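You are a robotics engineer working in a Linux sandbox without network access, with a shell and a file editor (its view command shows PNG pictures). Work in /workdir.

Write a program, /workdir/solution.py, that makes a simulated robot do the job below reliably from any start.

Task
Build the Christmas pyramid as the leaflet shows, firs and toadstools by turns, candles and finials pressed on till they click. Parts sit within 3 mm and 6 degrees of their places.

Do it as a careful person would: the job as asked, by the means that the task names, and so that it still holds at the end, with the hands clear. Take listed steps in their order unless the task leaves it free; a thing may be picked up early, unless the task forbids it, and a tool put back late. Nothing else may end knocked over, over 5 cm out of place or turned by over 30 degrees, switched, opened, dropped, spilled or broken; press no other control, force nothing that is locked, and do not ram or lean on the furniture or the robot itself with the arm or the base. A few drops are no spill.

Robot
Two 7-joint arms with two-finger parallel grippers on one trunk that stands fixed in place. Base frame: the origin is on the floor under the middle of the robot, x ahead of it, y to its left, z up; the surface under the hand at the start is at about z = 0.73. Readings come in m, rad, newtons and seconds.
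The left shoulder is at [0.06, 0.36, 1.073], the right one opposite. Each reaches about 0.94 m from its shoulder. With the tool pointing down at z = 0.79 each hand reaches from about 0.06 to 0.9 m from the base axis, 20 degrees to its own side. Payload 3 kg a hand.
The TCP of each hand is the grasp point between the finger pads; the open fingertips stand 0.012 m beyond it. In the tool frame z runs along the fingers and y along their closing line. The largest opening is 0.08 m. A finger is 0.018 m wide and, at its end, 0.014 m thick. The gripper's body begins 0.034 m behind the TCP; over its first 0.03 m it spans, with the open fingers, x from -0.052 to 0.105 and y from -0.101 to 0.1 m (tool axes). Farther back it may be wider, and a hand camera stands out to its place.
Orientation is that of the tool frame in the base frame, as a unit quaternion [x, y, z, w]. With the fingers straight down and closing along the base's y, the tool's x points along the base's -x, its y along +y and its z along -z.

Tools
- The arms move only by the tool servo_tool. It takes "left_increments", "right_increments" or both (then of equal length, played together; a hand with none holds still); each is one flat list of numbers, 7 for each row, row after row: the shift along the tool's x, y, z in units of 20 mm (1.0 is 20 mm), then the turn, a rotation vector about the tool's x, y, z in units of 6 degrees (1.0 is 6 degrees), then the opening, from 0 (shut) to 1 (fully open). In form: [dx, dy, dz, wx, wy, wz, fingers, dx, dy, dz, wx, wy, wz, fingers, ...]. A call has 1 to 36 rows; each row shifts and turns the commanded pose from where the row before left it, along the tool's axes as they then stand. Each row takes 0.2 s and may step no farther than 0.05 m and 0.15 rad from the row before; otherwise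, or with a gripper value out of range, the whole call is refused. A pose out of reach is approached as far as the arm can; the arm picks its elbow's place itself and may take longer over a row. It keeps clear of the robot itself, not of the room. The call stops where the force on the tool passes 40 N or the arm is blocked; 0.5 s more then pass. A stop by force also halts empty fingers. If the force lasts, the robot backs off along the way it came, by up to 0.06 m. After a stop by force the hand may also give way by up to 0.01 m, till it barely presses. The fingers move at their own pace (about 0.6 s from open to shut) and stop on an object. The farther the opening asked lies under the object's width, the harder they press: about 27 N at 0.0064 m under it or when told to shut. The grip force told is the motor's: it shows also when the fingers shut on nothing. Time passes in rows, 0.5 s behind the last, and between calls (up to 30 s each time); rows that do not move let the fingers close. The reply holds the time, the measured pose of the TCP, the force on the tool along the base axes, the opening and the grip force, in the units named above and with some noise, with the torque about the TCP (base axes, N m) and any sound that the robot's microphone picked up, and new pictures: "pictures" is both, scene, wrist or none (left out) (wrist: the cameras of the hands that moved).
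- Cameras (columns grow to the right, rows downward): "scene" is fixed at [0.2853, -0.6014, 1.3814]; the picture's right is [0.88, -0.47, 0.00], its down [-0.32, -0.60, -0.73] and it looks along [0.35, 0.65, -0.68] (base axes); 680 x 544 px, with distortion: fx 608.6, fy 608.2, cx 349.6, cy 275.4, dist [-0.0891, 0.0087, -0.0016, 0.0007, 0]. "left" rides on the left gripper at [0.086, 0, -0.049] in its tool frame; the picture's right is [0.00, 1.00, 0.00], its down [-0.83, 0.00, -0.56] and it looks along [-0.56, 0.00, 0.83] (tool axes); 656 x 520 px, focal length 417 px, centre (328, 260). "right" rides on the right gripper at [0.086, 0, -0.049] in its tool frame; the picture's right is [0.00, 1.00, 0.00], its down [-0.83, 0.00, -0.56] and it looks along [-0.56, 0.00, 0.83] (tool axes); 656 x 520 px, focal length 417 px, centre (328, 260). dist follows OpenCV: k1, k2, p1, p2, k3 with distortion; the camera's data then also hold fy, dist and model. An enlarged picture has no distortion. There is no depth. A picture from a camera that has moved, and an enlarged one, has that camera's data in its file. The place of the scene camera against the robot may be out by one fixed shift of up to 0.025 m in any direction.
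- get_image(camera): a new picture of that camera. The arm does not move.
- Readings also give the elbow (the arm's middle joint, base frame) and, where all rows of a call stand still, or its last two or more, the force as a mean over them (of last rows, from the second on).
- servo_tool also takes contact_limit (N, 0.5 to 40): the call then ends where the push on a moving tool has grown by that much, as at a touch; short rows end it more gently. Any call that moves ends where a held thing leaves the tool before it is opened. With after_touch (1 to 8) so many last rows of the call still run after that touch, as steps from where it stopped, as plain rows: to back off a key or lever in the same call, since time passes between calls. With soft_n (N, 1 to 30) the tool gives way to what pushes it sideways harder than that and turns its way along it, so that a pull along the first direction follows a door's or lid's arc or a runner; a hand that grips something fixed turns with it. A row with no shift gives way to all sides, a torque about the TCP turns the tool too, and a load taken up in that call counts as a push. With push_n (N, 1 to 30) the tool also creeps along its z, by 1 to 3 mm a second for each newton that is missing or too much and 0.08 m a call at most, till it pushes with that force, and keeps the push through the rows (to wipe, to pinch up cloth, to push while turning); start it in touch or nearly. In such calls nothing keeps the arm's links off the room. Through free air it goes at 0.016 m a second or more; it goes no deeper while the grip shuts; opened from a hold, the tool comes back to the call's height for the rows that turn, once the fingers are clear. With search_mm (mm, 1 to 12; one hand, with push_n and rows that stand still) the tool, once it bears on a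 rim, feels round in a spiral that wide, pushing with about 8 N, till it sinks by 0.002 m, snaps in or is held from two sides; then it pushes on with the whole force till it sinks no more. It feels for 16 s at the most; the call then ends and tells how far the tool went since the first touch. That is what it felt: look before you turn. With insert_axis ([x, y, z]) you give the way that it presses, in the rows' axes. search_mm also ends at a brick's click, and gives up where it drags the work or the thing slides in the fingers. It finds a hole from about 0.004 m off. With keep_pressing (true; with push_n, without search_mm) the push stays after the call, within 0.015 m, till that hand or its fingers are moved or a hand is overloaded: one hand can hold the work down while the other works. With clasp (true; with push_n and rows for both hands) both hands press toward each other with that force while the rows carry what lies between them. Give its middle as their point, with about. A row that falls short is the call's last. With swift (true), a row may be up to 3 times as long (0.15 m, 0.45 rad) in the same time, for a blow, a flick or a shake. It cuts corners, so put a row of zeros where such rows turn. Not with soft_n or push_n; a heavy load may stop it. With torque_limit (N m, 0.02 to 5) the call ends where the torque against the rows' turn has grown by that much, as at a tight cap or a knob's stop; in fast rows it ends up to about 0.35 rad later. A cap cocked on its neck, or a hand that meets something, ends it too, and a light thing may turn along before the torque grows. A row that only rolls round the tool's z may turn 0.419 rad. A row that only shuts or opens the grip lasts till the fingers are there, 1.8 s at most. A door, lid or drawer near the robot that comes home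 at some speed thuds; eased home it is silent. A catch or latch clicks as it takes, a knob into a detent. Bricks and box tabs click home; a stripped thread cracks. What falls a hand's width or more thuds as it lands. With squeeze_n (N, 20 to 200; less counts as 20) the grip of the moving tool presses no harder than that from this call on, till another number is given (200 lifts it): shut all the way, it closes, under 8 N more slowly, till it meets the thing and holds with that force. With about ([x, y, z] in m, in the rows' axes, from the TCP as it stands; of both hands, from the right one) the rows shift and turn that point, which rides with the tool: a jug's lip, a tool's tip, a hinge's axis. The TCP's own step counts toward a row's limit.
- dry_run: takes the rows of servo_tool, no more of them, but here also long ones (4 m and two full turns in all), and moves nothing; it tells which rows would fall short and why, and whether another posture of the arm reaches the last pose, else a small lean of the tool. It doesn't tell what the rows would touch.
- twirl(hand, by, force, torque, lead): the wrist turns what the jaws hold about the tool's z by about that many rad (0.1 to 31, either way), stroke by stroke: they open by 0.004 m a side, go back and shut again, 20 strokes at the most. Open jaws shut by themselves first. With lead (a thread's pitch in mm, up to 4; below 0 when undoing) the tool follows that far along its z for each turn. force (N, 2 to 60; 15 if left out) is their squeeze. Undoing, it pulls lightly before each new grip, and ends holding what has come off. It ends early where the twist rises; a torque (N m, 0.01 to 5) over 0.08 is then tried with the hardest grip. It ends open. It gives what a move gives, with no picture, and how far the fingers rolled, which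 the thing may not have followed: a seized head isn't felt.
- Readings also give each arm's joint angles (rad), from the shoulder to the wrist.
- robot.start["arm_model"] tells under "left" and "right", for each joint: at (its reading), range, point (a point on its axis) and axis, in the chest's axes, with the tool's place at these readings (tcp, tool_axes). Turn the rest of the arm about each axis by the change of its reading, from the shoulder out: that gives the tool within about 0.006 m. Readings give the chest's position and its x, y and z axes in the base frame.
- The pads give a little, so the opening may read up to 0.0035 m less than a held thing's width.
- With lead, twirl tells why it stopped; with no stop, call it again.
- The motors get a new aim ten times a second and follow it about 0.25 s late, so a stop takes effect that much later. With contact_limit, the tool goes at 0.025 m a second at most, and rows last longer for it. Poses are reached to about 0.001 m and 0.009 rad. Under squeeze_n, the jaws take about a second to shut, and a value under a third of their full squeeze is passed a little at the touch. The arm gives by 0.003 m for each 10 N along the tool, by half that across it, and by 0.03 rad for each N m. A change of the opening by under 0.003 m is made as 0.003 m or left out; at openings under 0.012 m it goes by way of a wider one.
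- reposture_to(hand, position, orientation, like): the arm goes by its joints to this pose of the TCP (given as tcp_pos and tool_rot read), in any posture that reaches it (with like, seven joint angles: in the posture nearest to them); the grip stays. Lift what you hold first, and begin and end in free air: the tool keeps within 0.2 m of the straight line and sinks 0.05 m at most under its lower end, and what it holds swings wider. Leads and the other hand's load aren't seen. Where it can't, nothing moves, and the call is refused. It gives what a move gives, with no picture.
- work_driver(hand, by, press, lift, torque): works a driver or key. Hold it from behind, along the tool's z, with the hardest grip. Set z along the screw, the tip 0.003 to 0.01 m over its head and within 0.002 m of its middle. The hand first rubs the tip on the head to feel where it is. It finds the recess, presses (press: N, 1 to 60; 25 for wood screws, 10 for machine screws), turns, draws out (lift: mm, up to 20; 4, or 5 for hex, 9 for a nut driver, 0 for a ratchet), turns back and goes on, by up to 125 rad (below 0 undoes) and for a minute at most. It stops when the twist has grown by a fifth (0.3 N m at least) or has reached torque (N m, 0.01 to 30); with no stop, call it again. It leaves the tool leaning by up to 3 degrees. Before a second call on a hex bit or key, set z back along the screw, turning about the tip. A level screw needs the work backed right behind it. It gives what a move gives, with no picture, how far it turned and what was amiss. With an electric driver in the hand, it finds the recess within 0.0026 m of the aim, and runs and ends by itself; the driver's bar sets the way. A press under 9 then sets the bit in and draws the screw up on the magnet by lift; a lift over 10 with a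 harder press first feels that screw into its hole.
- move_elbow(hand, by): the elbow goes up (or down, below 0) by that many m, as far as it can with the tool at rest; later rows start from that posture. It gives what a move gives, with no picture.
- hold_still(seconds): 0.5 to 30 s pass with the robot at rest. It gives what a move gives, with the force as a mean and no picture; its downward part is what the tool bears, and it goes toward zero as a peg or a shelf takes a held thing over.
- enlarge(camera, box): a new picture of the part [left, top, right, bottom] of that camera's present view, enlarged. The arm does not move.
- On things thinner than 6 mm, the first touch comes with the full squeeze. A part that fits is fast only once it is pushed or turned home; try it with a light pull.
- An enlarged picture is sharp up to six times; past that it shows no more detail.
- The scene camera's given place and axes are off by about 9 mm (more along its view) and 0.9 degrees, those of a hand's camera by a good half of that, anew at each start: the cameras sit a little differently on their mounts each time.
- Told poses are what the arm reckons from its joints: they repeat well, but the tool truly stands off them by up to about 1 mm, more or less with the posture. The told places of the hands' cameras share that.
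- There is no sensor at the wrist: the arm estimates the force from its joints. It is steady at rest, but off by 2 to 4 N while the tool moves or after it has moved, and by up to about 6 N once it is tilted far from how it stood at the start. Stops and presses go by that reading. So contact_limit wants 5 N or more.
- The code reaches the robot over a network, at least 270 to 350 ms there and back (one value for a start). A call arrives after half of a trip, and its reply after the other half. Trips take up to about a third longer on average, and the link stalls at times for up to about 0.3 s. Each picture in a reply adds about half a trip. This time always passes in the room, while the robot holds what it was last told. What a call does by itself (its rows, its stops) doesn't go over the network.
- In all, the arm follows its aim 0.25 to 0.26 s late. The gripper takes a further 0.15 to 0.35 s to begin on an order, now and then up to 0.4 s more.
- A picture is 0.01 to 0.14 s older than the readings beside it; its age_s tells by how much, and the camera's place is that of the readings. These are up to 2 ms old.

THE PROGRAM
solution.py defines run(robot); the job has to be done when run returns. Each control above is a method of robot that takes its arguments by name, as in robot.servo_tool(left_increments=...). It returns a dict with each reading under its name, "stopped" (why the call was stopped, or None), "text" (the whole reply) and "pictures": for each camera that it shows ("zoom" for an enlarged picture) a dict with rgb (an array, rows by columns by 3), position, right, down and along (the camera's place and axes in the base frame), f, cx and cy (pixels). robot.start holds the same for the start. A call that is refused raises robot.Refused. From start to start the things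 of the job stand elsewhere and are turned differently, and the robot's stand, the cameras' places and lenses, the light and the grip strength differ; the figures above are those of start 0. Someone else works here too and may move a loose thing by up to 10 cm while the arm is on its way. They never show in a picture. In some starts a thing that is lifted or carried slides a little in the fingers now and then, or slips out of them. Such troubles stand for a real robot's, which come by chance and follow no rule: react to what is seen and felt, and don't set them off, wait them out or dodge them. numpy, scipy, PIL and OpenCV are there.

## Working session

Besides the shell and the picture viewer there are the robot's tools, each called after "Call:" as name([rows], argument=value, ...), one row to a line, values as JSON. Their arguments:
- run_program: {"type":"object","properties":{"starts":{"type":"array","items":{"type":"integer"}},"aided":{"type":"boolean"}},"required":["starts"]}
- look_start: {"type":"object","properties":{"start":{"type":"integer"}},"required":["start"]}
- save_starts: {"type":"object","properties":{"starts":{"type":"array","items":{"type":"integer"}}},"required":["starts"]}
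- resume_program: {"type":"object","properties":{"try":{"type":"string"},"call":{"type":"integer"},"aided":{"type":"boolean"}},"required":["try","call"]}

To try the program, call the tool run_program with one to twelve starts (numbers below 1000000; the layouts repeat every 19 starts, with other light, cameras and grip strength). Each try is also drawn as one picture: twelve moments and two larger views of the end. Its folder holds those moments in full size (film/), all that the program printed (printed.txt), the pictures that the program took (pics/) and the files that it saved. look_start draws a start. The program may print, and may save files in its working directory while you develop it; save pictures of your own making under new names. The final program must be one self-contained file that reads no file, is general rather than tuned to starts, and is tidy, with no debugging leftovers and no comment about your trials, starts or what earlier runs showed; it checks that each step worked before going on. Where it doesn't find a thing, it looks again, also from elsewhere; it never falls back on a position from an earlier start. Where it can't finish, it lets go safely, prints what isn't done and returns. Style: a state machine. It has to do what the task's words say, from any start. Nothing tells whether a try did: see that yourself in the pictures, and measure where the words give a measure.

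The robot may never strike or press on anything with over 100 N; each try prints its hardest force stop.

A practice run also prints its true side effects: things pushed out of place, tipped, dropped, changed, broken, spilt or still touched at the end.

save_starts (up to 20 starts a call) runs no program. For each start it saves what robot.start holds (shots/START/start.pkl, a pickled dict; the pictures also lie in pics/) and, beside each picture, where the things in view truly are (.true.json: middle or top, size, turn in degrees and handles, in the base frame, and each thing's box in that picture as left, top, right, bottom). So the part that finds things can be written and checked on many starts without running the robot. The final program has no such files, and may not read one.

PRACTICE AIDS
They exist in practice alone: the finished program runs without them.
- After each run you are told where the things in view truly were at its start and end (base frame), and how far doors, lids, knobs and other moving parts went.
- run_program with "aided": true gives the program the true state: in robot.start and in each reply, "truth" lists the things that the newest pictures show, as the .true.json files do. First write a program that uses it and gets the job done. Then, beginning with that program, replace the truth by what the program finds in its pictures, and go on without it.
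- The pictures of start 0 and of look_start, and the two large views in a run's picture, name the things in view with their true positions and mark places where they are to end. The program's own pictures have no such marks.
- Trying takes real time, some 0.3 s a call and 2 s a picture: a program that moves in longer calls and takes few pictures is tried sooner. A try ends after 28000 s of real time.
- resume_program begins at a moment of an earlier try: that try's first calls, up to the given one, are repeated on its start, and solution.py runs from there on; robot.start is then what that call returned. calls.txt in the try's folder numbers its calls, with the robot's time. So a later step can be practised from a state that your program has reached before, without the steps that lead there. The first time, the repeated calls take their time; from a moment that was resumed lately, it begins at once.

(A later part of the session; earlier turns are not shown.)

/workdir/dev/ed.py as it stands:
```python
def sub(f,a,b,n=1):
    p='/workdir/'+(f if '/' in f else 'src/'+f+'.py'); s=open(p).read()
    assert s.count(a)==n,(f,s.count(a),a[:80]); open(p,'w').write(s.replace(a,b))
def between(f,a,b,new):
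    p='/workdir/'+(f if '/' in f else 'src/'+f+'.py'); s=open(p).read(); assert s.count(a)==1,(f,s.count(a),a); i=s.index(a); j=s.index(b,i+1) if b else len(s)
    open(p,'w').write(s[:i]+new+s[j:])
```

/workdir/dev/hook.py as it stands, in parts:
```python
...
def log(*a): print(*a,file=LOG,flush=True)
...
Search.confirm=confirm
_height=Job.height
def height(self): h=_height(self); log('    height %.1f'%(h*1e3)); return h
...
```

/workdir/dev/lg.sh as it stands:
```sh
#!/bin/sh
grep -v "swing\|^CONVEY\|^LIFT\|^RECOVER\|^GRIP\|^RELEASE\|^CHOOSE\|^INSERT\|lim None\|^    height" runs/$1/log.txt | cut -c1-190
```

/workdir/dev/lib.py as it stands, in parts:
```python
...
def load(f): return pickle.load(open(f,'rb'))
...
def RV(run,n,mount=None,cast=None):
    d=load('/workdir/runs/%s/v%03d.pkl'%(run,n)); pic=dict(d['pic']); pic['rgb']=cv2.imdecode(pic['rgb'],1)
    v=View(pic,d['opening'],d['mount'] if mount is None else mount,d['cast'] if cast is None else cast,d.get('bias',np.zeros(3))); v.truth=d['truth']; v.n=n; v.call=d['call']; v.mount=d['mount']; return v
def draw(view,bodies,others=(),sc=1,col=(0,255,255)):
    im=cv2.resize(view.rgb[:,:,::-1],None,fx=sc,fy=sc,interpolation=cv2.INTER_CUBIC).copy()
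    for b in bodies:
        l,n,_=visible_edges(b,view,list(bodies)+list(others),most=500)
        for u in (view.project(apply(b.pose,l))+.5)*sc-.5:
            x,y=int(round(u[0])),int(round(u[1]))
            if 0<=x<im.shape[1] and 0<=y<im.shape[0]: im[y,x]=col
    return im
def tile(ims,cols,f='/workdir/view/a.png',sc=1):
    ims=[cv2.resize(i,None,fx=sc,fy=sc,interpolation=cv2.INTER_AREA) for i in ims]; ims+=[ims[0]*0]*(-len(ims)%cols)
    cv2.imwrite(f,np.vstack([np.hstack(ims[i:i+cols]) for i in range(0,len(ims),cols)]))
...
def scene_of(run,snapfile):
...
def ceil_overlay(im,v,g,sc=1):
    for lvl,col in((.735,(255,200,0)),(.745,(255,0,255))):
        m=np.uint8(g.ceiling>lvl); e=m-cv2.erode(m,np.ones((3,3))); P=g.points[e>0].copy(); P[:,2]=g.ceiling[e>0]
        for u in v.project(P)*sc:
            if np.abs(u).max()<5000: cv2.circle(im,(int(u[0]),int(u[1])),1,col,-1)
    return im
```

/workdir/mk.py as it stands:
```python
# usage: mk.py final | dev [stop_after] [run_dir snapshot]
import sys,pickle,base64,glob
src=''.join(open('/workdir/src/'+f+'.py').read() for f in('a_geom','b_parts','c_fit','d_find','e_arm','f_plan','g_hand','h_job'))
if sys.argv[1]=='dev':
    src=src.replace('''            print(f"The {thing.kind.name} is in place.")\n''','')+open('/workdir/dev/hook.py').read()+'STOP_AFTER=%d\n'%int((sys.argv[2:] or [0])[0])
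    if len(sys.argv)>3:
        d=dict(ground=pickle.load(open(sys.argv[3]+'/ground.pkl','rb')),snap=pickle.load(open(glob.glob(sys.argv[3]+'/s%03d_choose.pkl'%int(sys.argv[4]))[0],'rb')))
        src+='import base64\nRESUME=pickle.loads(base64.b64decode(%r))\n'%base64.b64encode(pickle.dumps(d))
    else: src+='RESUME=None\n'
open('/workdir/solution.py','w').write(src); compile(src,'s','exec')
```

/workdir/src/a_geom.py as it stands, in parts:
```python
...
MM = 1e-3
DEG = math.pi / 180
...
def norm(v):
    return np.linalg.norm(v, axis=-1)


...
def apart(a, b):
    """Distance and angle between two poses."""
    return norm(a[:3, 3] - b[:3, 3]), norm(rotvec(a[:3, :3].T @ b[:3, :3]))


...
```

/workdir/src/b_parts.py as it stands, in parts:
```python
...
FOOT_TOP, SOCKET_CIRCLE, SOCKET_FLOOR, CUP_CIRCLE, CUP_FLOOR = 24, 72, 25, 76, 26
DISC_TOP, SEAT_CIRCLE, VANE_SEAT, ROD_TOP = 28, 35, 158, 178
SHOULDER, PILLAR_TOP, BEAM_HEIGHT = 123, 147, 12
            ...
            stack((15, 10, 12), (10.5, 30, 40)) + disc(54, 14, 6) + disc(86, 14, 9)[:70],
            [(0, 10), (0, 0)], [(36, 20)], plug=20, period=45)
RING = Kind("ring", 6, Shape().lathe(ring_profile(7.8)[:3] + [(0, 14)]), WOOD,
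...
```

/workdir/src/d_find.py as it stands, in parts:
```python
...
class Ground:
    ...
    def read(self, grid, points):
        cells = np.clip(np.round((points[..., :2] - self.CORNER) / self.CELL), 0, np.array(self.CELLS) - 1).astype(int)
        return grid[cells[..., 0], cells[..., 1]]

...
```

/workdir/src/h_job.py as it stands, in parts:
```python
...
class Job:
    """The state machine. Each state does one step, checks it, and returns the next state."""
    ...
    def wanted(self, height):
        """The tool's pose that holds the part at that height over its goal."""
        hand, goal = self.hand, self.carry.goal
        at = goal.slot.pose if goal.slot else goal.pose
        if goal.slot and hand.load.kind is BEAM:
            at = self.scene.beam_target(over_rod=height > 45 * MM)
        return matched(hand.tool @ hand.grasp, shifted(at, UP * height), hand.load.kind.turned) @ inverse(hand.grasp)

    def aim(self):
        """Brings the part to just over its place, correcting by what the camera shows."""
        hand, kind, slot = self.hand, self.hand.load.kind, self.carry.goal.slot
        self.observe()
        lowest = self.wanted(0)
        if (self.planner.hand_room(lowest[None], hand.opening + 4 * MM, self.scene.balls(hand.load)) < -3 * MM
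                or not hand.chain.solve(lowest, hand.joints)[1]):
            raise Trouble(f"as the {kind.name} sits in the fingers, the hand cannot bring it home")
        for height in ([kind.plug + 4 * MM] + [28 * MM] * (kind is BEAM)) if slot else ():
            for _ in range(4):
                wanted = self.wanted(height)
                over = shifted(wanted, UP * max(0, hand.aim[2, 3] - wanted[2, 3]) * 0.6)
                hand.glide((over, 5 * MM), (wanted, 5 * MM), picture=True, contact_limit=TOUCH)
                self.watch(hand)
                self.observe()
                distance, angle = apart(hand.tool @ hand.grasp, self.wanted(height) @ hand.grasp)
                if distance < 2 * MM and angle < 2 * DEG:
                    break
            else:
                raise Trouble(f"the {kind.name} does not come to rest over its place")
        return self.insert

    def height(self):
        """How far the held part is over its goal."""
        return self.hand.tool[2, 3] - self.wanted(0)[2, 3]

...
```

View /workdir/runs/013_start22/film.png

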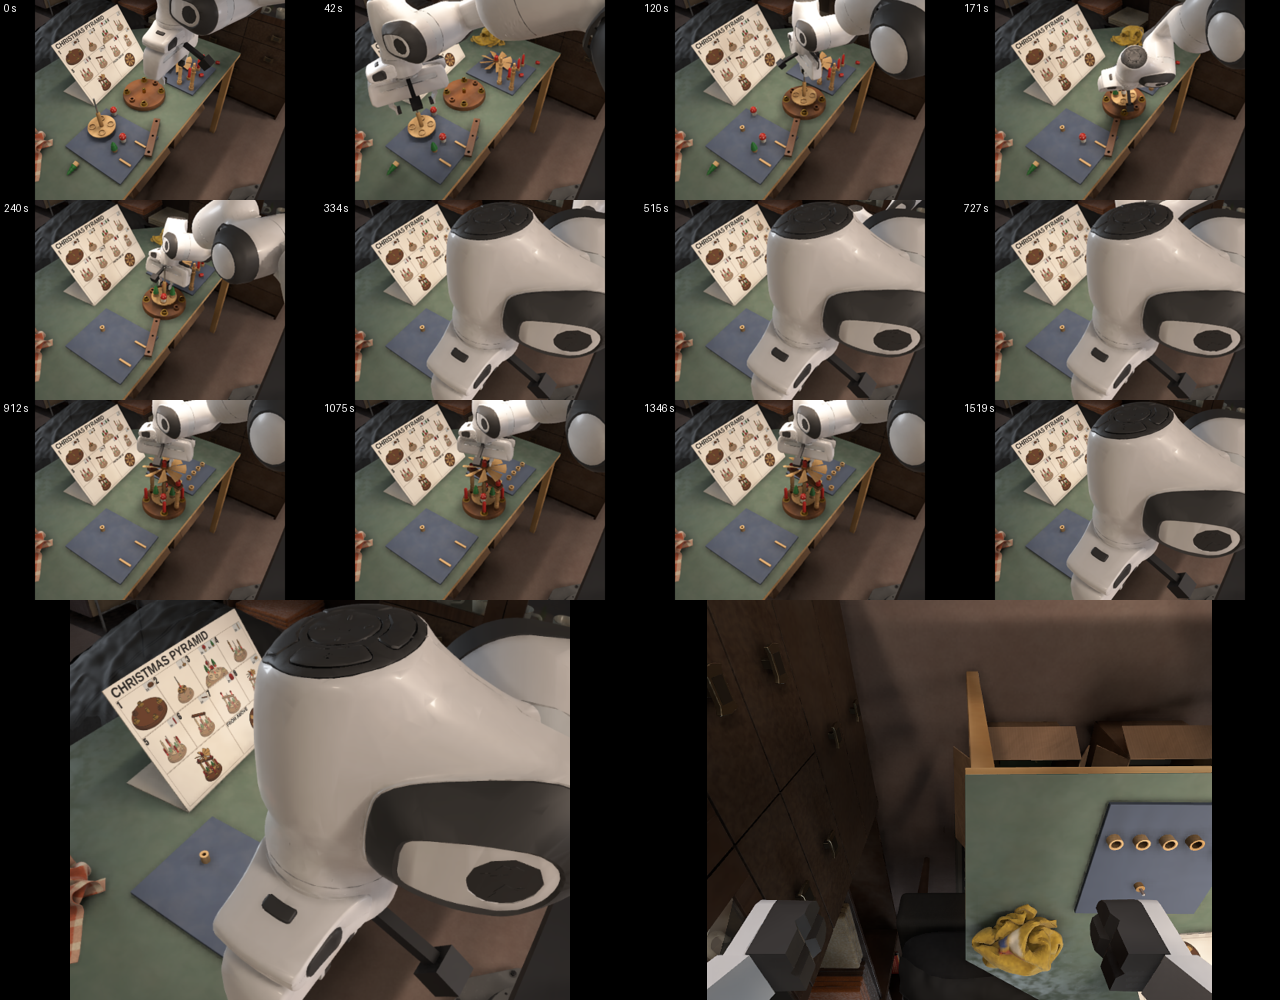

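```bash
cd /workdir && export OMP_NUM_THREADS=1 OPENBLAS_NUM_THREADS=1 && grep -A3 "^CHECK" runs/013_start22/log.txt | tail -4; python3 - <<'E'
exec(open('/workdir/dev/lib.py').read())
import json
for f in sorted(glob.glob('runs/013_start22/v*.pkl'))[::-1]:
    d=load(f); t=[x for x in d['truth'] if 'vane' in x['name']]
    if t and t[0]['foot_top_z'][0]<.92 and t[0]['foot_top_z'][0]>.9: print(f,t[0]); break
print(glob.glob('view/*leaf*'),glob.glob('runs/*/pics/*zoom*')[:8])
v=RV('013_start22',int(f[-7:-4]))
ims=[RV('013_start22',n).rgb[:,:,::-1] for n in(9,)]
for g in sorted(glob.glob('runs/013_start22/s*_review.pkl'))[:1]:
    S=load(g); sc,_=scene_of('013_start22',g.split('/')[-1][:-4]) if 0 else (None,0)
    ims=[RV('013_start22',S['view']+k).rgb[:,:,::-1] for k in(0,1,3)]
tile(ims,3)
E
```

```text
CHECK t=719 call 64 view 25
    sight v25 True q 0.79 [ 0.1 -0.6 -0.7] err [ 0.7 -0.6 -0.7] tilt 0/0 z0 0 tt lean [1.8 2.3] yaw 75
    refit v25 q 0.72 [ 1.   0.5 -3.8] [ 0.   0.  -0.2] err [ 0.6  0.6 -0.3] tilt 0/0 z0 185
  TROUBLE the vane wheel is not home: 4.0 mm and 0.0 degrees off
runs/013_start22/v029.pkl {'name': 'vane wheel', 'centre': [0.652, 0.082, 0.94], 'size': [0.168, 0.168, 0.049], 'yaw': -60.0, 'tilt': 0, 'foot_top_z': [0.915, 0.965]}
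[] ['runs/002_start1/pics/007_zoom.json', 'runs/002_start1/pics/004_zoom.png', 'runs/002_start1/pics/008_zoom.png', 'runs/002_start1/pics/003_zoom.json', 'runs/002_start1/pics/005_zoom.png', 'runs/002_start1/pics/002_zoom.json', 'runs/002_start1/pics/007_zoom.png', 'runs/002_start1/pics/008_zoom.json']
```

View /workdir/view/a.png

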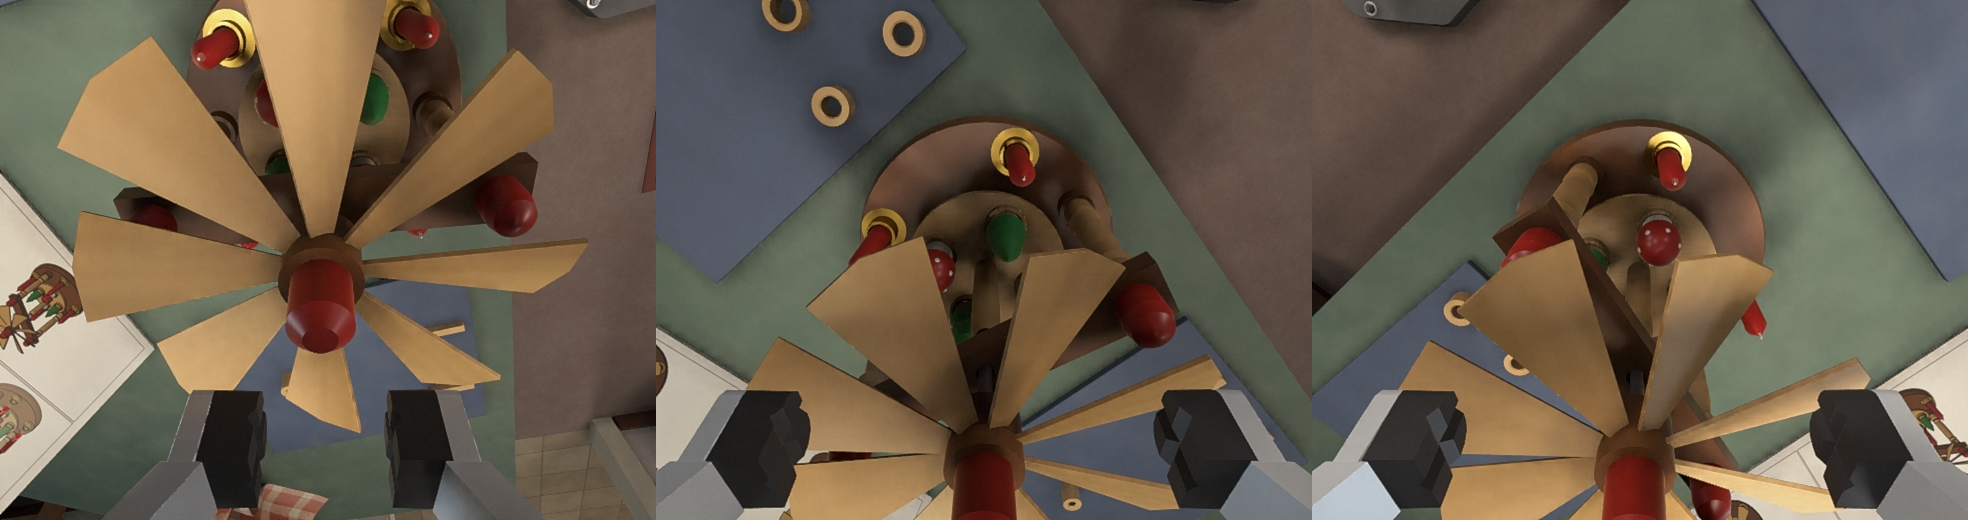

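```bash
cd /workdir && python3 - <<'E'
exec(open('/workdir/dev/ed.py').read())
sub('b_parts','28, 35, 158, 178','28, 35, 161.5, 178')
sub('b_parts','[(36, 20)], plug=20','[(36, 20)], plug=17')
sub('h_job','''                distance, angle = apart(hand.tool @ hand.grasp, self.wanted(height) @ hand.grasp)
                if distance < 2 * MM and angle < 2 * DEG:
''','''                now, goal = hand.tool @ hand.grasp, self.wanted(height) @ hand.grasp
                if norm((now - goal)[:3, 3] * (1, 1, 0.4)) < 2 * MM and apart(now, goal)[1] < 2 * DEG:
''')
sub('dev/hook.py','''_height=Job.height''','''_observe=Job.observe
def observe(self):
    _observe(self); h=self.hand
    if self.carry.goal.slot: log('    lag',(h.aim-h.tool)[:3,3]*1e3,'off',(h.tool@h.grasp-self.wanted(0)@h.grasp)[:3,3]*1e3)
Job.observe=observe
_height=Job.height''')
E
python3 mk.py dev
```

```text
(no output)
```

Call:
run_program(starts=[26,51,20,27], aided=true)

```text
start 26: the program ran to its end; ended at 716 s after 287 calls; force stops 1, the hardest at 40 N; side effects: none; picture: runs/014_start26/film.png
truly, at the start (base frame, m): pyramid foot middle [0.753, 0.056, 0.752], turned -86.0 degrees; pyramid turntable middle [0.808, 0.313, 0.829], turned 78.0 degrees; little fir middle [0.708, 0.435, 0.758], turned 130.0 degrees; toadstool middle [0.69, 0.23, 0.761], turned -61.0 degrees; little fir middle [0.67, 0.335, 0.768], turned -90.0 degrees; toadstool middle [0.832, 0.173, 0.743], turned -132.0 degrees; cross beam middle [0.572, 0.197, 0.746], turned 82.0 degrees; turned pillar middle [0.665, -0.116, 0.814], turned -87.0 degrees; turned pillar middle [0.6, -0.119, 0.814], turned -87.0 degrees; vane wheel middle [0.763, -0.221, 0.774], turned -87.0 degrees; red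 finial middle [0.534, -0.236, 0.739], turned -40.0 degrees; red finial middle [0.61, -0.355, 0.739], turned -119.0 degrees; pyramid candle middle [0.649, -0.172, 0.775], turned -87.0 degrees; pyramid candle middle [0.651, -0.216, 0.775], turned -87.0 degrees; pyramid candle middle [0.653, -0.26, 0.775], turned -87.0 degrees; pyramid candle middle [0.655, -0.304, 0.775], turned -87.0 degrees
truly, at the end (base frame, m): pyramid foot middle [0.678, 0.03, 0.752], turned -10.0 degrees; pyramid turntable middle [0.678, 0.03, 0.843], turned 167.0 degrees; little fir middle [0.708, 0.048, 0.81], turned 100.0 degrees; toadstool middle [0.696, 0.0, 0.803], turned 162.0 degrees; little fir middle [0.649, 0.011, 0.81], turned 72.0 degrees; toadstool middle [0.66, 0.059, 0.804], turned -71.0 degrees; cross beam middle [0.679, 0.03, 0.884], turned 170.0 degrees; turned pillar middle [0.749, 0.018, 0.829], turned -88.0 degrees; turned pillar middle [0.608, 0.042, 0.829], turned -102.0 degrees; vane wheel middle [0.678, 0.029, 0.94], turned -58.0 degrees; red finial middle [0.749, 0.018, 0.902], turned 45.0 degrees; red finial middle [0.608, 0.042, 0.902], turned 35.0 degrees; pyramid candle middle [0.634, 0.092, 0.791], turned -86.0 degrees; pyramid candle middle [0.741, 0.074, 0.791], turned -148.0 degrees; pyramid candle middle [0.616, -0.014, 0.791], turned -72.0 degrees; pyramid candle middle [0.722, -0.033, 0.791], turned -28.0 degrees
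approach: there is no room for the fingers beside the beam
The pyramid is built.
sim 716 real 925 cpu 135 calls 287 views 104 troubles 0

start 51: the program ran to its end; ended at 623 s after 274 calls; force stops 0; side effects: none; picture: runs/014_start51/film.png
truly, at the start (base frame, m): pyramid foot middle [0.737, 0.055, 0.752], turned -91.0 degrees; pyramid turntable middle [0.796, 0.239, 0.829], turned 76.0 degrees; little fir middle [0.658, 0.482, 0.739], turned 141.0 degrees; toadstool middle [0.653, 0.286, 0.761], turned -92.0 degrees; little fir middle [0.646, 0.358, 0.768], turned -148.0 degrees; toadstool middle [0.703, 0.252, 0.761], turned -69.0 degrees; cross beam middle [0.545, 0.2, 0.742], turned -65.0 degrees; turned pillar middle [0.687, -0.117, 0.814], turned -94.0 degrees; turned pillar middle [0.622, -0.112, 0.814], turned -94.0 degrees; vane wheel middle [0.771, -0.234, 0.774], turned -94.0 degrees; red finial middle [0.634, -0.166, 0.749], turned 12.0 degrees; red finial middle [0.608, -0.321, 0.749], turned -29.0 degrees; pyramid candle middle [0.664, -0.17, 0.775], turned -94.0 degrees; pyramid candle middle [0.66, -0.214, 0.775], turned -94.0 degrees; pyramid candle middle [0.657, -0.258, 0.775], turned -94.0 degrees; pyramid candle middle [0.654, -0.302, 0.775], turned -94.0 degrees
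truly, at the end (base frame, m): pyramid foot middle [0.68, 0.03, 0.752], turned -10.0 degrees; pyramid turntable middle [0.68, 0.029, 0.843], turned 180.0 degrees; little fir middle [0.704, 0.054, 0.81], turned 78.0 degrees; toadstool middle [0.705, 0.005, 0.803], turned 161.0 degrees; little fir middle [0.655, 0.004, 0.81], turned -1.0 degrees; toadstool middle [0.656, 0.054, 0.804], turned 5.0 degrees; turned pillar middle [0.609, 0.042, 0.828], turned -95.0 degrees; turned pillar middle [0.751, 0.017, 0.828], turned -80.0 degrees; vane wheel middle [0.771, -0.234, 0.774], turned -94.0 degrees; red finial middle [0.634, -0.168, 0.749], turned -78.0 degrees; red finial middle [0.592, -0.345, 0.739], turned -146.0 degrees; pyramid candle middle [0.743, 0.074, 0.791], turned -154.0 degrees
choose: no way is free to move the beam
choose: no way is free to move the beam
choose: no way is free to move the beam
choose: no way is free to move the beam
choose: no way is free to move the beam
choose: no way is free to move the beam
choose: no way is free to move the beam
choose: no way is free to move the beam
choose: no way is free to move the beam
choose: no way is free to move the beam
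choose: no way is free to move the beam
choose: no way is free to move the beam
choose: no way is free to move the beam
choose: no way is free to move the beam
Not done: 1 beam, 2 finial, 1 vane wheel
sim 623 real 814 cpu 157 calls 274 views 112 troubles 14

start 20: the program ran to its end; ended at 721 s after 288 calls; force stops 0; side effects: none; picture: runs/014_start20/film.png
truly, at the start (base frame, m): pyramid foot middle [0.807, 0.058, 0.752], turned 95.0 degrees; pyramid turntable middle [0.866, 0.306, 0.829], turned 149.0 degrees; little fir middle [0.723, 0.491, 0.74], turned 146.0 degrees; toadstool middle [0.72, 0.285, 0.761], turned -90.0 degrees; little fir middle [0.72, 0.335, 0.768], turned -90.0 degrees; toadstool middle [0.864, 0.197, 0.761], turned -137.0 degrees; cross beam middle [0.633, 0.25, 0.753], turned 99.0 degrees; turned pillar middle [0.71, -0.115, 0.814], turned -90.0 degrees; turned pillar middle [0.645, -0.115, 0.814], turned -90.0 degrees; vane wheel middle [0.803, -0.225, 0.774], turned -90.0 degrees; red finial middle [0.624, -0.23, 0.749], turned -175.0 degrees; red finial middle [0.655, -0.347, 0.739], turned 172.0 degrees; pyramid candle middle [0.691, -0.17, 0.775], turned -90.0 degrees; pyramid candle middle [0.691, -0.214, 0.775], turned -90.0 degrees; pyramid candle middle [0.691, -0.258, 0.775], turned -90.0 degrees; pyramid candle middle [0.691, -0.302, 0.775], turned -90.0 degrees
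truly, at the end (base frame, m): pyramid foot middle [0.688, 0.03, 0.752], turned -24.0 degrees; pyramid turntable middle [0.688, 0.03, 0.843], turned -28.0 degrees; little fir middle [0.678, 0.063, 0.81], turned 52.0 degrees; toadstool middle [0.655, 0.02, 0.803], turned 15.0 degrees; little fir middle [0.698, -0.004, 0.81], turned 107.0 degrees; toadstool middle [0.722, 0.04, 0.803], turned 106.0 degrees; cross beam middle [0.688, 0.03, 0.884], turned 156.0 degrees; turned pillar middle [0.622, 0.059, 0.828], turned -106.0 degrees; turned pillar middle [0.754, 0.001, 0.829], turned -75.0 degrees; vane wheel middle [0.688, 0.03, 0.94], turned -75.0 degrees; red finial middle [0.622, 0.059, 0.902], turned 154.0 degrees; red finial middle [0.754, 0.001, 0.902], turned -80.0 degrees; pyramid candle middle [0.661, 0.101, 0.791], turned -134.0 degrees; pyramid candle middle [0.759, 0.058, 0.791], turned -152.0 degrees; pyramid candle middle [0.617, 0.002, 0.791], turned -76.0 degrees; pyramid candle middle [0.716, -0.041, 0.791], turned -30.0 degrees
check: the foot does not show where it was put
grip: the fingers met something 5 mm over the grasp
grip: the fingers met something 9 mm over the grasp
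grip: the fingers met something 4 mm over the grasp
The pyramid is built.
sim 721 real 946 cpu 146 calls 288 views 102 troubles 0

start 27: the program ran to its end; ended at 646 s after 261 calls; force stops 0; side effects: none; picture: runs/014_start27/film.png
truly, at the start (base frame, m): pyramid foot middle [0.797, 0.14, 0.752], turned -96.0 degrees; pyramid turntable middle [0.843, 0.341, 0.829], turned -56.0 degrees; little fir middle [0.655, 0.551, 0.758], turned -164.0 degrees; toadstool middle [0.72, 0.385, 0.761], turned -90.0 degrees; little fir middle [0.72, 0.435, 0.768], turned -90.0 degrees; toadstool middle [0.684, 0.27, 0.743], turned -175.0 degrees; cross beam middle [0.655, 0.41, 0.754], turned -90.0 degrees; turned pillar middle [0.71, -0.015, 0.814], turned -90.0 degrees; turned pillar middle [0.645, -0.015, 0.814], turned -90.0 degrees; vane wheel middle [0.803, -0.125, 0.774], turned -90.0 degrees; red finial middle [0.627, -0.102, 0.749], turned 175.0 degrees; red finial middle [0.642, -0.18, 0.751], turned -90.0 degrees; pyramid candle middle [0.691, -0.07, 0.775], turned -90.0 degrees; pyramid candle middle [0.691, -0.114, 0.775], turned -90.0 degrees; pyramid candle middle [0.691, -0.158, 0.775], turned -90.0 degrees; pyramid candle middle [0.691, -0.202, 0.775], turned -90.0 degrees
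truly, at the end (base frame, m): pyramid foot middle [0.688, 0.13, 0.752], turned -9.0 degrees; pyramid turntable middle [0.688, 0.13, 0.843], turned -44.0 degrees; little fir middle [0.653, 0.129, 0.81], turned -76.0 degrees; toadstool middle [0.689, 0.095, 0.803], turned -61.0 degrees; little fir middle [0.723, 0.13, 0.81], turned 105.0 degrees; toadstool middle [0.687, 0.164, 0.804], turned 161.0 degrees; cross beam middle [0.688, 0.131, 0.884], turned -9.0 degrees; turned pillar middle [0.759, 0.119, 0.829], turned -1.0 degrees; turned pillar middle [0.617, 0.142, 0.829], turned -74.0 degrees; vane wheel middle [0.688, 0.129, 0.94], turned -105.0 degrees; red finial middle [0.759, 0.119, 0.902], turned -84.0 degrees; red finial middle [0.617, 0.142, 0.902], turned 17.0 degrees; pyramid candle middle [0.643, 0.192, 0.791], turned -89.0 degrees; pyramid candle middle [0.75, 0.175, 0.791], turned -121.0 degrees; pyramid candle middle [0.733, 0.069, 0.791], turned -17.0 degrees; pyramid candle middle [0.626, 0.085, 0.791], turned -60.0 degrees
The pyramid is built.
sim 646 real 841 cpu 132 calls 261 views 93 troubles 0
```

```bash
cd /workdir; echo ---26; grep -n -B6 -A4 "40 N\|passed\|overload" runs/014_start26/log.txt | grep -v height | cut -c1-220 | head -30; grep -h "stopped" runs/014_start26/log.txt | cut -c1-170; echo ---20; dev/lg.sh 014_start20 | awk '/plan foot/{p=1} /plan turnt/{exit} p'; dev/lg.sh 014_start20 | grep -B6 "fingers met" | grep "plan\|err\|servo\|TROU"
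```

```text
---26
731-PRESS t=646 call 258 view 95
733-   #259 servo r rows 6 lim 32 -> z 169.6 F [1.5, -4.4, 13.0] open 18.1  
735:   #260 servo r rows 8 lim 32 -> z 170.2 F [-0.3, -2.9, 2.4] open 18.1 stopped in row 8 (right hand): the force on the tool passed its limit at 40 ['stops so far: 1, the hardest at 40 N']
736-RELEASE t=651 call 260 view 95
737:   #261 servo r rows 1 lim None -> z 169.4 F [1.0, -2.9, -2.1] open 27.1  ['stops so far: 1, the hardest at 40 N']
738:   #262 servo r rows 8 lim None -> z 224.1 F [0.9, -2.6, -3.8] open 27.1  ['stops so far: 1, the hardest at 40 N']
739-CHECK t=655 call 262 view 96
740-    sight v96 True q 0.94 [ 0.1 -0.7 -0.2] err [ 0.8 -1.4 -1. ] tilt 0/0 z0 0 tt lean [0.1 0.3] yaw 167
741-    refit v96 q 0.74 [0.6 0.  0.6] [-0.  -0.3  0. ] err [ 0.7 -0.8 -1.7] tilt 0/0 z0 161
742-   finial err [ 0.7 -0.8 -1.7] tilt 0/0 z0 161
--
744-CHOOSE t=655 call 262 view 96
745-  plan finial left cost 0.2 twist 0 slot tilts 0/0 up at [ 0.  0. 35.] open 0
746-APPROACH t=655 call 262 view 96
747-   #263 swing r [ 542.8  -90.2 1030.4] qerr 0.00 open 27.1 
748-   #264 swing r [ 359.7 -500.  1100. ] qerr 0.01 open 27.1 
749-   #265 swing l [608.9  42.  974.4] qerr 0.03 open 34.2 
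750:   #266 servo l rows 1 lim None -> z 244.8 F [-0.2, 1.6, 2.1] open 0.0  ['stops so far: 1, the hardest at 40 N']
751-    sight v97 True q 0.92 [-0.2  1.1  1.4] err [ 0.6 -0.3  0.5] tilt 0/0 z0 0 tt lean [ 0.9 -1.4] yaw 167
752-   finial err [ 1.1 -1.5 -0.8] tilt 1/0 z0 161
753-TAMP t=665 call 266 view 97
754:   #267 servo l rows 23 lim 32 -> z 195.0 F [-0.8, 1.6, 28.6] open 0.0  ['heard: snap', 'stops so far: 1, the hardest at 40 N']
755:   #268 servo l rows 8 lim None -> z 230.9 F [-0.6, 1.2, -0.3] open 0.0  ['stops so far: 1, the hardest at 40 N']
756-CHOOSE t=674 call 268 view 98
757-  plan vane wheel right cost 0.2 twist 0 slot tilts 0/0 low at [ 0.  0. 39.] open 32
758-APPROACH t=674 call 268 view 98
759-   #269 swing l [ 359.6  499.9 1099.5] qerr 0.01 open 0.0 
760-   #270 swing r [ 764.3 -221.3  838.9] qerr 0.01 open 27.1 
761:   #271 servo r rows 1 lim None -> z 108.8 F [-0.7, 0.1, 0.0] open 31.9  ['stops so far: 1, the hardest at 40 N']
762-    confirm vane wheel v[99] score 0.76 moved [0.5 0.1 0.5] 
   #90 servo l rows 7 lim 8 -> z 80.4 F [-0.6, -0.5, 0.6] open 22.1 stopped in row 7 (left hand): the force on the tool changed by as much as w 
   #119 servo l rows 7 lim 8 -> z 84.8 F [0.8, 1.0, 0.8] open 25.6 stopped in row 7 (left hand): the force on the tool changed by as much as w 
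   #155 servo r rows 9 lim 8 -> z 94.4 F [-1.9, -2.1, -0.6] open 13.0 stopped in row 6 (right hand): the force on the tool changed by as much as  
   #260 servo r rows 8 lim 32 -> z 170.2 F [-0.3, -2.9, 2.4] open 18.1 stopped in row 8 (right hand): the force on the tool passed its limit at 40 ['stops so far: 1, the 
---20
  plan foot left cost 0.3 twist 0 spot tilts 15/15 low at [-0.4 -0.7 38.9] open 28
APPROACH t=44 call 22 view 22
    confirm foot v[23] score 0.76 moved [ 0.4 -0.7  0.1] 
   foot err [ 1.2 -0.1  0.1] tilt 0/0 z0 0
   #25 servo l rows 11 lim 8 -> z 38.6 F [-0.7, -0.4, 0.4] open 27.7  
AIM t=88 call 28 view 23
    refit v24 q 0.38 [ 2.4  0.2 -0. ] [-0.1  0.3 -0.2] err [0.9 1.7 0.6] tilt 0/0 z0 49
   #30 servo l rows 17 lim 8 -> z 39.7 F [-2.8, 1.4, -1.1] open 15.1  
CHECK t=98 call 32 view 25
    refit v25 q 0.31 [ 0.  -0.5  0.1] [-0.  -0.3 -0.3] err [ 0.3  2.  -0.1] tilt 0/0 z0 0
  TROUBLE the foot does not show where it was put
REVIEW t=98 call 32 view 25
    confirm beam v[26, 27, 28] score 0.83 moved [ 1.6 -0.2 -3.4] 
    confirm pillar v[26, 27, 28] score 0.93 moved [-0.1  1.4  0.4] potted
    confirm pillar v[26, 27, 28] score 0.89 moved [0.1 1.2 0. ] potted
    confirm toadstool v[26, 27, 28] score 0.94 moved [-0.1 -0.2 -0.1] 
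    confirm candle v[26, 27, 28] score 0.90 moved [0.  1.5 0.6] potted
    forgot [] missing []
     foot 0.81 [689.7  28.7 730. ] axis [ 0.  0. 10.] err [0.7 0.7 0. ] tilt 0/0 z0 0
   cpu 3.9
  plan finial right cost 5.4 twist 0 slot tilts 44/60 low at [-8.1  0.  17. ] open 25
   finial err [-0.3  0.7 -1.5] tilt 104/104 z0 -4
   #236 servo r rows 12 lim 8 -> z 18.6 F [0.1, 0.4, 2.1] open 24.5 stopped in row 12 (right hand): the force on the tool changed by as much as 
  TROUBLE the fingers met something 5 mm over the grasp
  plan finial right cost 12.0 twist 0 spot tilts 16/30 up at [-8.1  0.  14. ] open 22
   finial err [ 2.2  1.5 -1.1] tilt 105/104 z0 -4
   #240 servo r rows 11 lim 8 -> z 24.0 F [-2.2, 0.3, 0.2] open 21.6 stopped in row 10 (right hand): the force on the tool changed by as much as 
  TROUBLE the fingers met something 9 mm over the grasp
  plan finial right cost 14.2 twist 0 spot tilts 30/45 up at [-7.6  0.  11.4] open 22
   finial err [ 1.6  1.3 -1.1] tilt 105/104 z0 -4
   #244 servo r rows 12 lim 8 -> z 19.4 F [-2.6, -0.8, 0.5] open 21.6 stopped in row 12 (right hand): the force on the tool changed by as much as 
  TROUBLE the fingers met something 4 mm over the grasp
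```

```bash
cd /workdir && grep -h "plan" runs/014_start*/log.txt | awk '{ if ($5+0>2.5 || $6+0>2.5) print }' | cut -c1-120; python3 - <<'E'
import re,glob,numpy as np
L=[]
for f in glob.glob('/workdir/runs/014_start*/log.txt'):
    t=open(f).read()
    for m in re.finditer(r'lag \[(.*?)\] off \[(.*?)\]\n(?:   cpu.*\n)?INSERT.*\n(?:    height.*\n)*(.*)\n(?:    height.*\n)*(.*)',t):
        L.append([*map(float,m[1].split()),*map(float,m[2].split()),'lim 15' in m[4]])
L=np.array(L); np.set_printoptions(precision=1,suppress=True)
print(len(L),'lag mean',L[:,:3].mean(0),'sd',L[:,:3].std(0),'off',L[:,3:5].mean(0),L[:,3:5].std(0)); print(L[L[:,6]>0])
E
grep -h -A3 "^INSPECT" runs/014_start27/log.txt | head -1; dev/lg.sh 014_start27 | awk '/^INSPECT/{p=1} p'; grep "beam" runs/014_start51/log.txt | head -4
```

```text
  plan turntable left cost 2.8 twist -135 spot tilts 16/16 low at [ -0.8   0.  156.9] open 18
  plan fir left cost 2.8 twist 0 slot tilts 23/75 up at [-8.4  0.  21.8] open 37
  plan finial right cost 5.4 twist 0 slot tilts 44/60 low at [-8.1  0.  17. ] open 25
  plan finial right cost 12.0 twist 0 spot tilts 16/30 up at [-8.1  0.  14. ] open 22
  plan finial right cost 14.2 twist 0 spot tilts 30/45 up at [-7.6  0.  11.4] open 22
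  plan finial right cost 16.1 twist 0 spot tilts 15/30 up at [-8.1  0.  14. ] open 22
  plan finial right cost 3.4 twist 0 slot tilts 1/90 up at [-8.5  0.  15.5] open 31
  plan finial right cost 2.8 twist 0 slot tilts 2/90 low at [-8.5  0.  13.5] open 31
  plan finial right cost 4.7 twist 0 spot tilts 1/0 low at [-8.5  0.  11.5] open 35
  plan finial right cost 2.8 twist 0 slot tilts 1/90 up at [-8.5  0.  13.5] open 31
  plan finial right cost 2.8 twist 0 slot tilts 14/75 low at [-8.4  0.  16.3] open 31
  plan turntable right cost 2.7 twist 135 spot tilts 2/2 up at [  0.   0. 157.] open 18
  plan fir left cost 2.6 twist 0 slot tilts 38/60 low at [-8.1  0.  22.5] open 37
58 lag mean [0.  0.  0.1] sd [0.3 0.3 0.4] off [0.  0.1] [0.5 0.5]
[[ 0.5 -0.1  0.4  0.  -0.1 15.7  1. ]
 [ 0.4 -0.  -0.2 -0.  -0.3 17.   1. ]
 [ 0.3  0.4  0.  -0.2 -0.6 17.2  1. ]
 [-0.5  0.3 -0.1  0.7  0.2  9.4  1. ]
 [-0.2  0.1  0.3  0.1 -0.3 16.1  1. ]
 [ 0.2  0.   0.4 -0.3 -0.5 17.1  1. ]
 [-0.1  0.1  0.3  0.2 -0.2 16.4  1. ]
 [ 0.1  0.1 -0.3  0.2  0.4 17.3  1. ]
 [ 0.3  1.  -0.1 -0.1 -0.7 17.5  1. ]]
INSPECT t=630 call 254 view 91
INSPECT t=630 call 254 view 91
    confirm foot v[92, 93] score 0.47 moved [ 1.6 -1.5  0.7] 
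    confirm fir v[92, 93] score 0.72 moved [-0.7  0.2 -0.4] 
    confirm toadstool v[92, 93] score 0.63 moved [-0.4  1.2 -0.3] 
    confirm fir v[92, 93] score 0.58 moved [-0.5  1.1 -0.4] 
    confirm toadstool v[92, 93] score 0.67 moved [-1.9 -0.9  2. ] 
    confirm pillar v[92, 93] score 0.85 moved [-1.3  0.5  1.4] 
    confirm candle v[92, 93] score 0.72 moved [-2.5  0.4 -0.6] 
    confirm candle v[92, 93] score 0.55 moved [-2.2  0.3  1.1] 
    confirm candle v[92, 93] score 0.80 moved [-1.4  0.2  1.3] 
    confirm candle v[92, 93] score 0.84 moved [-1.5  0.3  1.4] 
    confirm vane wheel v[92, 93] score 0.84 moved [-0.3  0.3  0.9] 
    forgot [] missing []
FINISH t=639 call 259 view 93
     beam 0.99 [548.2 203.3 737.3] axis [-5.1 -2.5  8.2] err [0.2 1.8 0.3] tilt 35/35 z0 0
  TROUBLE no way is free to move the beam
    confirm beam v[74, 75, 76] score 0.84 moved [-0.1 -1.   0.2] 
  TROUBLE no way is free to move the beam
```

```bash
cd /workdir && export OMP_NUM_THREADS=1 OPENBLAS_NUM_THREADS=1 && dev/lg.sh 014_start20 | awk '/cost 5.4/{p=1} /plan vane/{exit} p' | grep -v "sight\|lag" | head -50; python3 - <<'E'
exec(open('/workdir/dev/lib.py').read())
import re
ims=[]
f=sorted(glob.glob('runs/014_start51/s*_review.pkl'))[0].split('/')[-1][:-4]; sc,S=scene_of('014_start51',f)
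for n in(74,75,76):
    v=RV('014_start51',n); ims.append(ceil_overlay(draw(v,sc.things),v,sc.ground))
for f in sorted(glob.glob('runs/014_start20/s2[345]*_grip.pkl'))[:3]:
    sc,S=scene_of('014_start20',f.split('/')[-1][:-4]); v=RV('014_start20',S['view']); ims.append(ceil_overlay(draw(v,sc.things+sc.rings),v,sc.ground))
tile(ims,3)
E
```

```text
  plan finial right cost 5.4 twist 0 slot tilts 44/60 low at [-8.1  0.  17. ] open 25
   cpu 3.4
APPROACH t=580 call 232 view 86
    confirm finial v[87] score 0.86 moved [-1.1 -0.4 -2.2] 
   finial err [-0.3  0.7 -1.5] tilt 104/104 z0 -4
   #236 servo r rows 12 lim 8 -> z 18.6 F [0.1, 0.4, 2.1] open 24.5 stopped in row 12 (right hand): the force on the tool changed by as much as 
  TROUBLE the fingers met something 5 mm over the grasp
  plan finial right cost 12.0 twist 0 spot tilts 16/30 up at [-8.1  0.  14. ] open 22
   cpu 2.6
APPROACH t=599 call 237 view 87
    confirm finial v[88] score 0.92 moved [2.5 0.8 0.5] 
   finial err [ 2.2  1.5 -1.1] tilt 105/104 z0 -4
   #240 servo r rows 11 lim 8 -> z 24.0 F [-2.2, 0.3, 0.2] open 21.6 stopped in row 10 (right hand): the force on the tool changed by as much as 
  TROUBLE the fingers met something 9 mm over the grasp
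  plan finial right cost 14.2 twist 0 spot tilts 30/45 up at [-7.6  0.  11.4] open 22
   cpu 2.4
APPROACH t=612 call 241 view 88
    confirm finial v[89] score 0.91 moved [-0.6 -0.2 -0.1] 
   finial err [ 1.6  1.3 -1.1] tilt 105/104 z0 -4
   #244 servo r rows 12 lim 8 -> z 19.4 F [-2.6, -0.8, 0.5] open 21.6 stopped in row 12 (right hand): the force on the tool changed by as much as 
  TROUBLE the fingers met something 4 mm over the grasp
  plan finial right cost 16.1 twist 0 spot tilts 15/30 up at [-8.1  0.  14. ] open 22
   cpu 3.5
APPROACH t=623 call 245 view 89
    confirm finial v[90] score 0.92 moved [ 0.8 -0.5  0. ] 
   finial err [ 1.4  1.9 -1.1] tilt 105/104 z0 -4
   #248 servo r rows 12 lim 8 -> z 15.3 F [-0.8, 0.1, 1.9] open 21.6  
AIM t=638 call 251 view 90
    refit v91 q 0.89 [-0.5 -0.1 -0.7] [ 0.2  1.3 -0.4] err [ 1.2  1.7 -1.8] tilt 89/89 z0 50
   #253 servo r rows 17 lim 8 -> z 17.2 F [-3.4, -0.6, -0.1] open 18.0  
CHECK t=647 call 255 view 92
    refit v92 q 0.92 [-0.5 -3.   2. ] [-1.3 -1.  -1.7] err [ 1.4  1.1 -1.4] tilt 91/90 z0 -2
   finial err [ 1.4  1.1 -1.4] tilt 91/90 z0 -2
  plan finial right cost 3.4 twist 0 slot tilts 1/90 up at [-8.5  0.  15.5] open 31
APPROACH t=647 call 255 view 92
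    confirm finial v[93] score 0.94 moved [0.8 0.6 0.4] 
   finial err [ 2.2  1.7 -1. ] tilt 91/90 z0 -2
   #258 servo r rows 11 lim 8 -> z 16.4 F [-1.5, 0.7, 0.7] open 31.0  
AIM t=663 call 262 view 93
    refit v94 q 0.90 [ 0.2 -0.1 -0.5] [0.  1.2 0.1] err [ 0.3  1.3 -1.3] tilt 1/0 z0 212
   #264 servo r rows 8 lim 8 -> z 190.0 F [5.5, 0.3, 0.0] open 17.6  
    refit v95 q 0.90 [ 0. -0. -0.] [ 0.  -0.1 -0. ] err [-0.3  1.3 -1.9] tilt 0/1 z0 176
   #265 servo r rows 9 lim 8 -> z 175.1 F [5.4, 0.5, 4.0] open 17.6  
PRESS t=670 call 265 view 95
   #266 servo r rows 6 lim 32 -> z 173.6 F [4.8, 0.3, 16.8] open 17.6  ['heard: snap']
CHECK t=678 call 269 view 96
    refit v96 q 0.76 [  5.1   0.7 -11.1] [ 0.9 10.6  0.4] err [ 0.9 -1.2  5.9] tilt 11/0 z0 160
   finial err [ 0.9 -1.2  5.9] tilt 11/0 z0 160
   off slot [ 0.1 -0.3  7.4]
```

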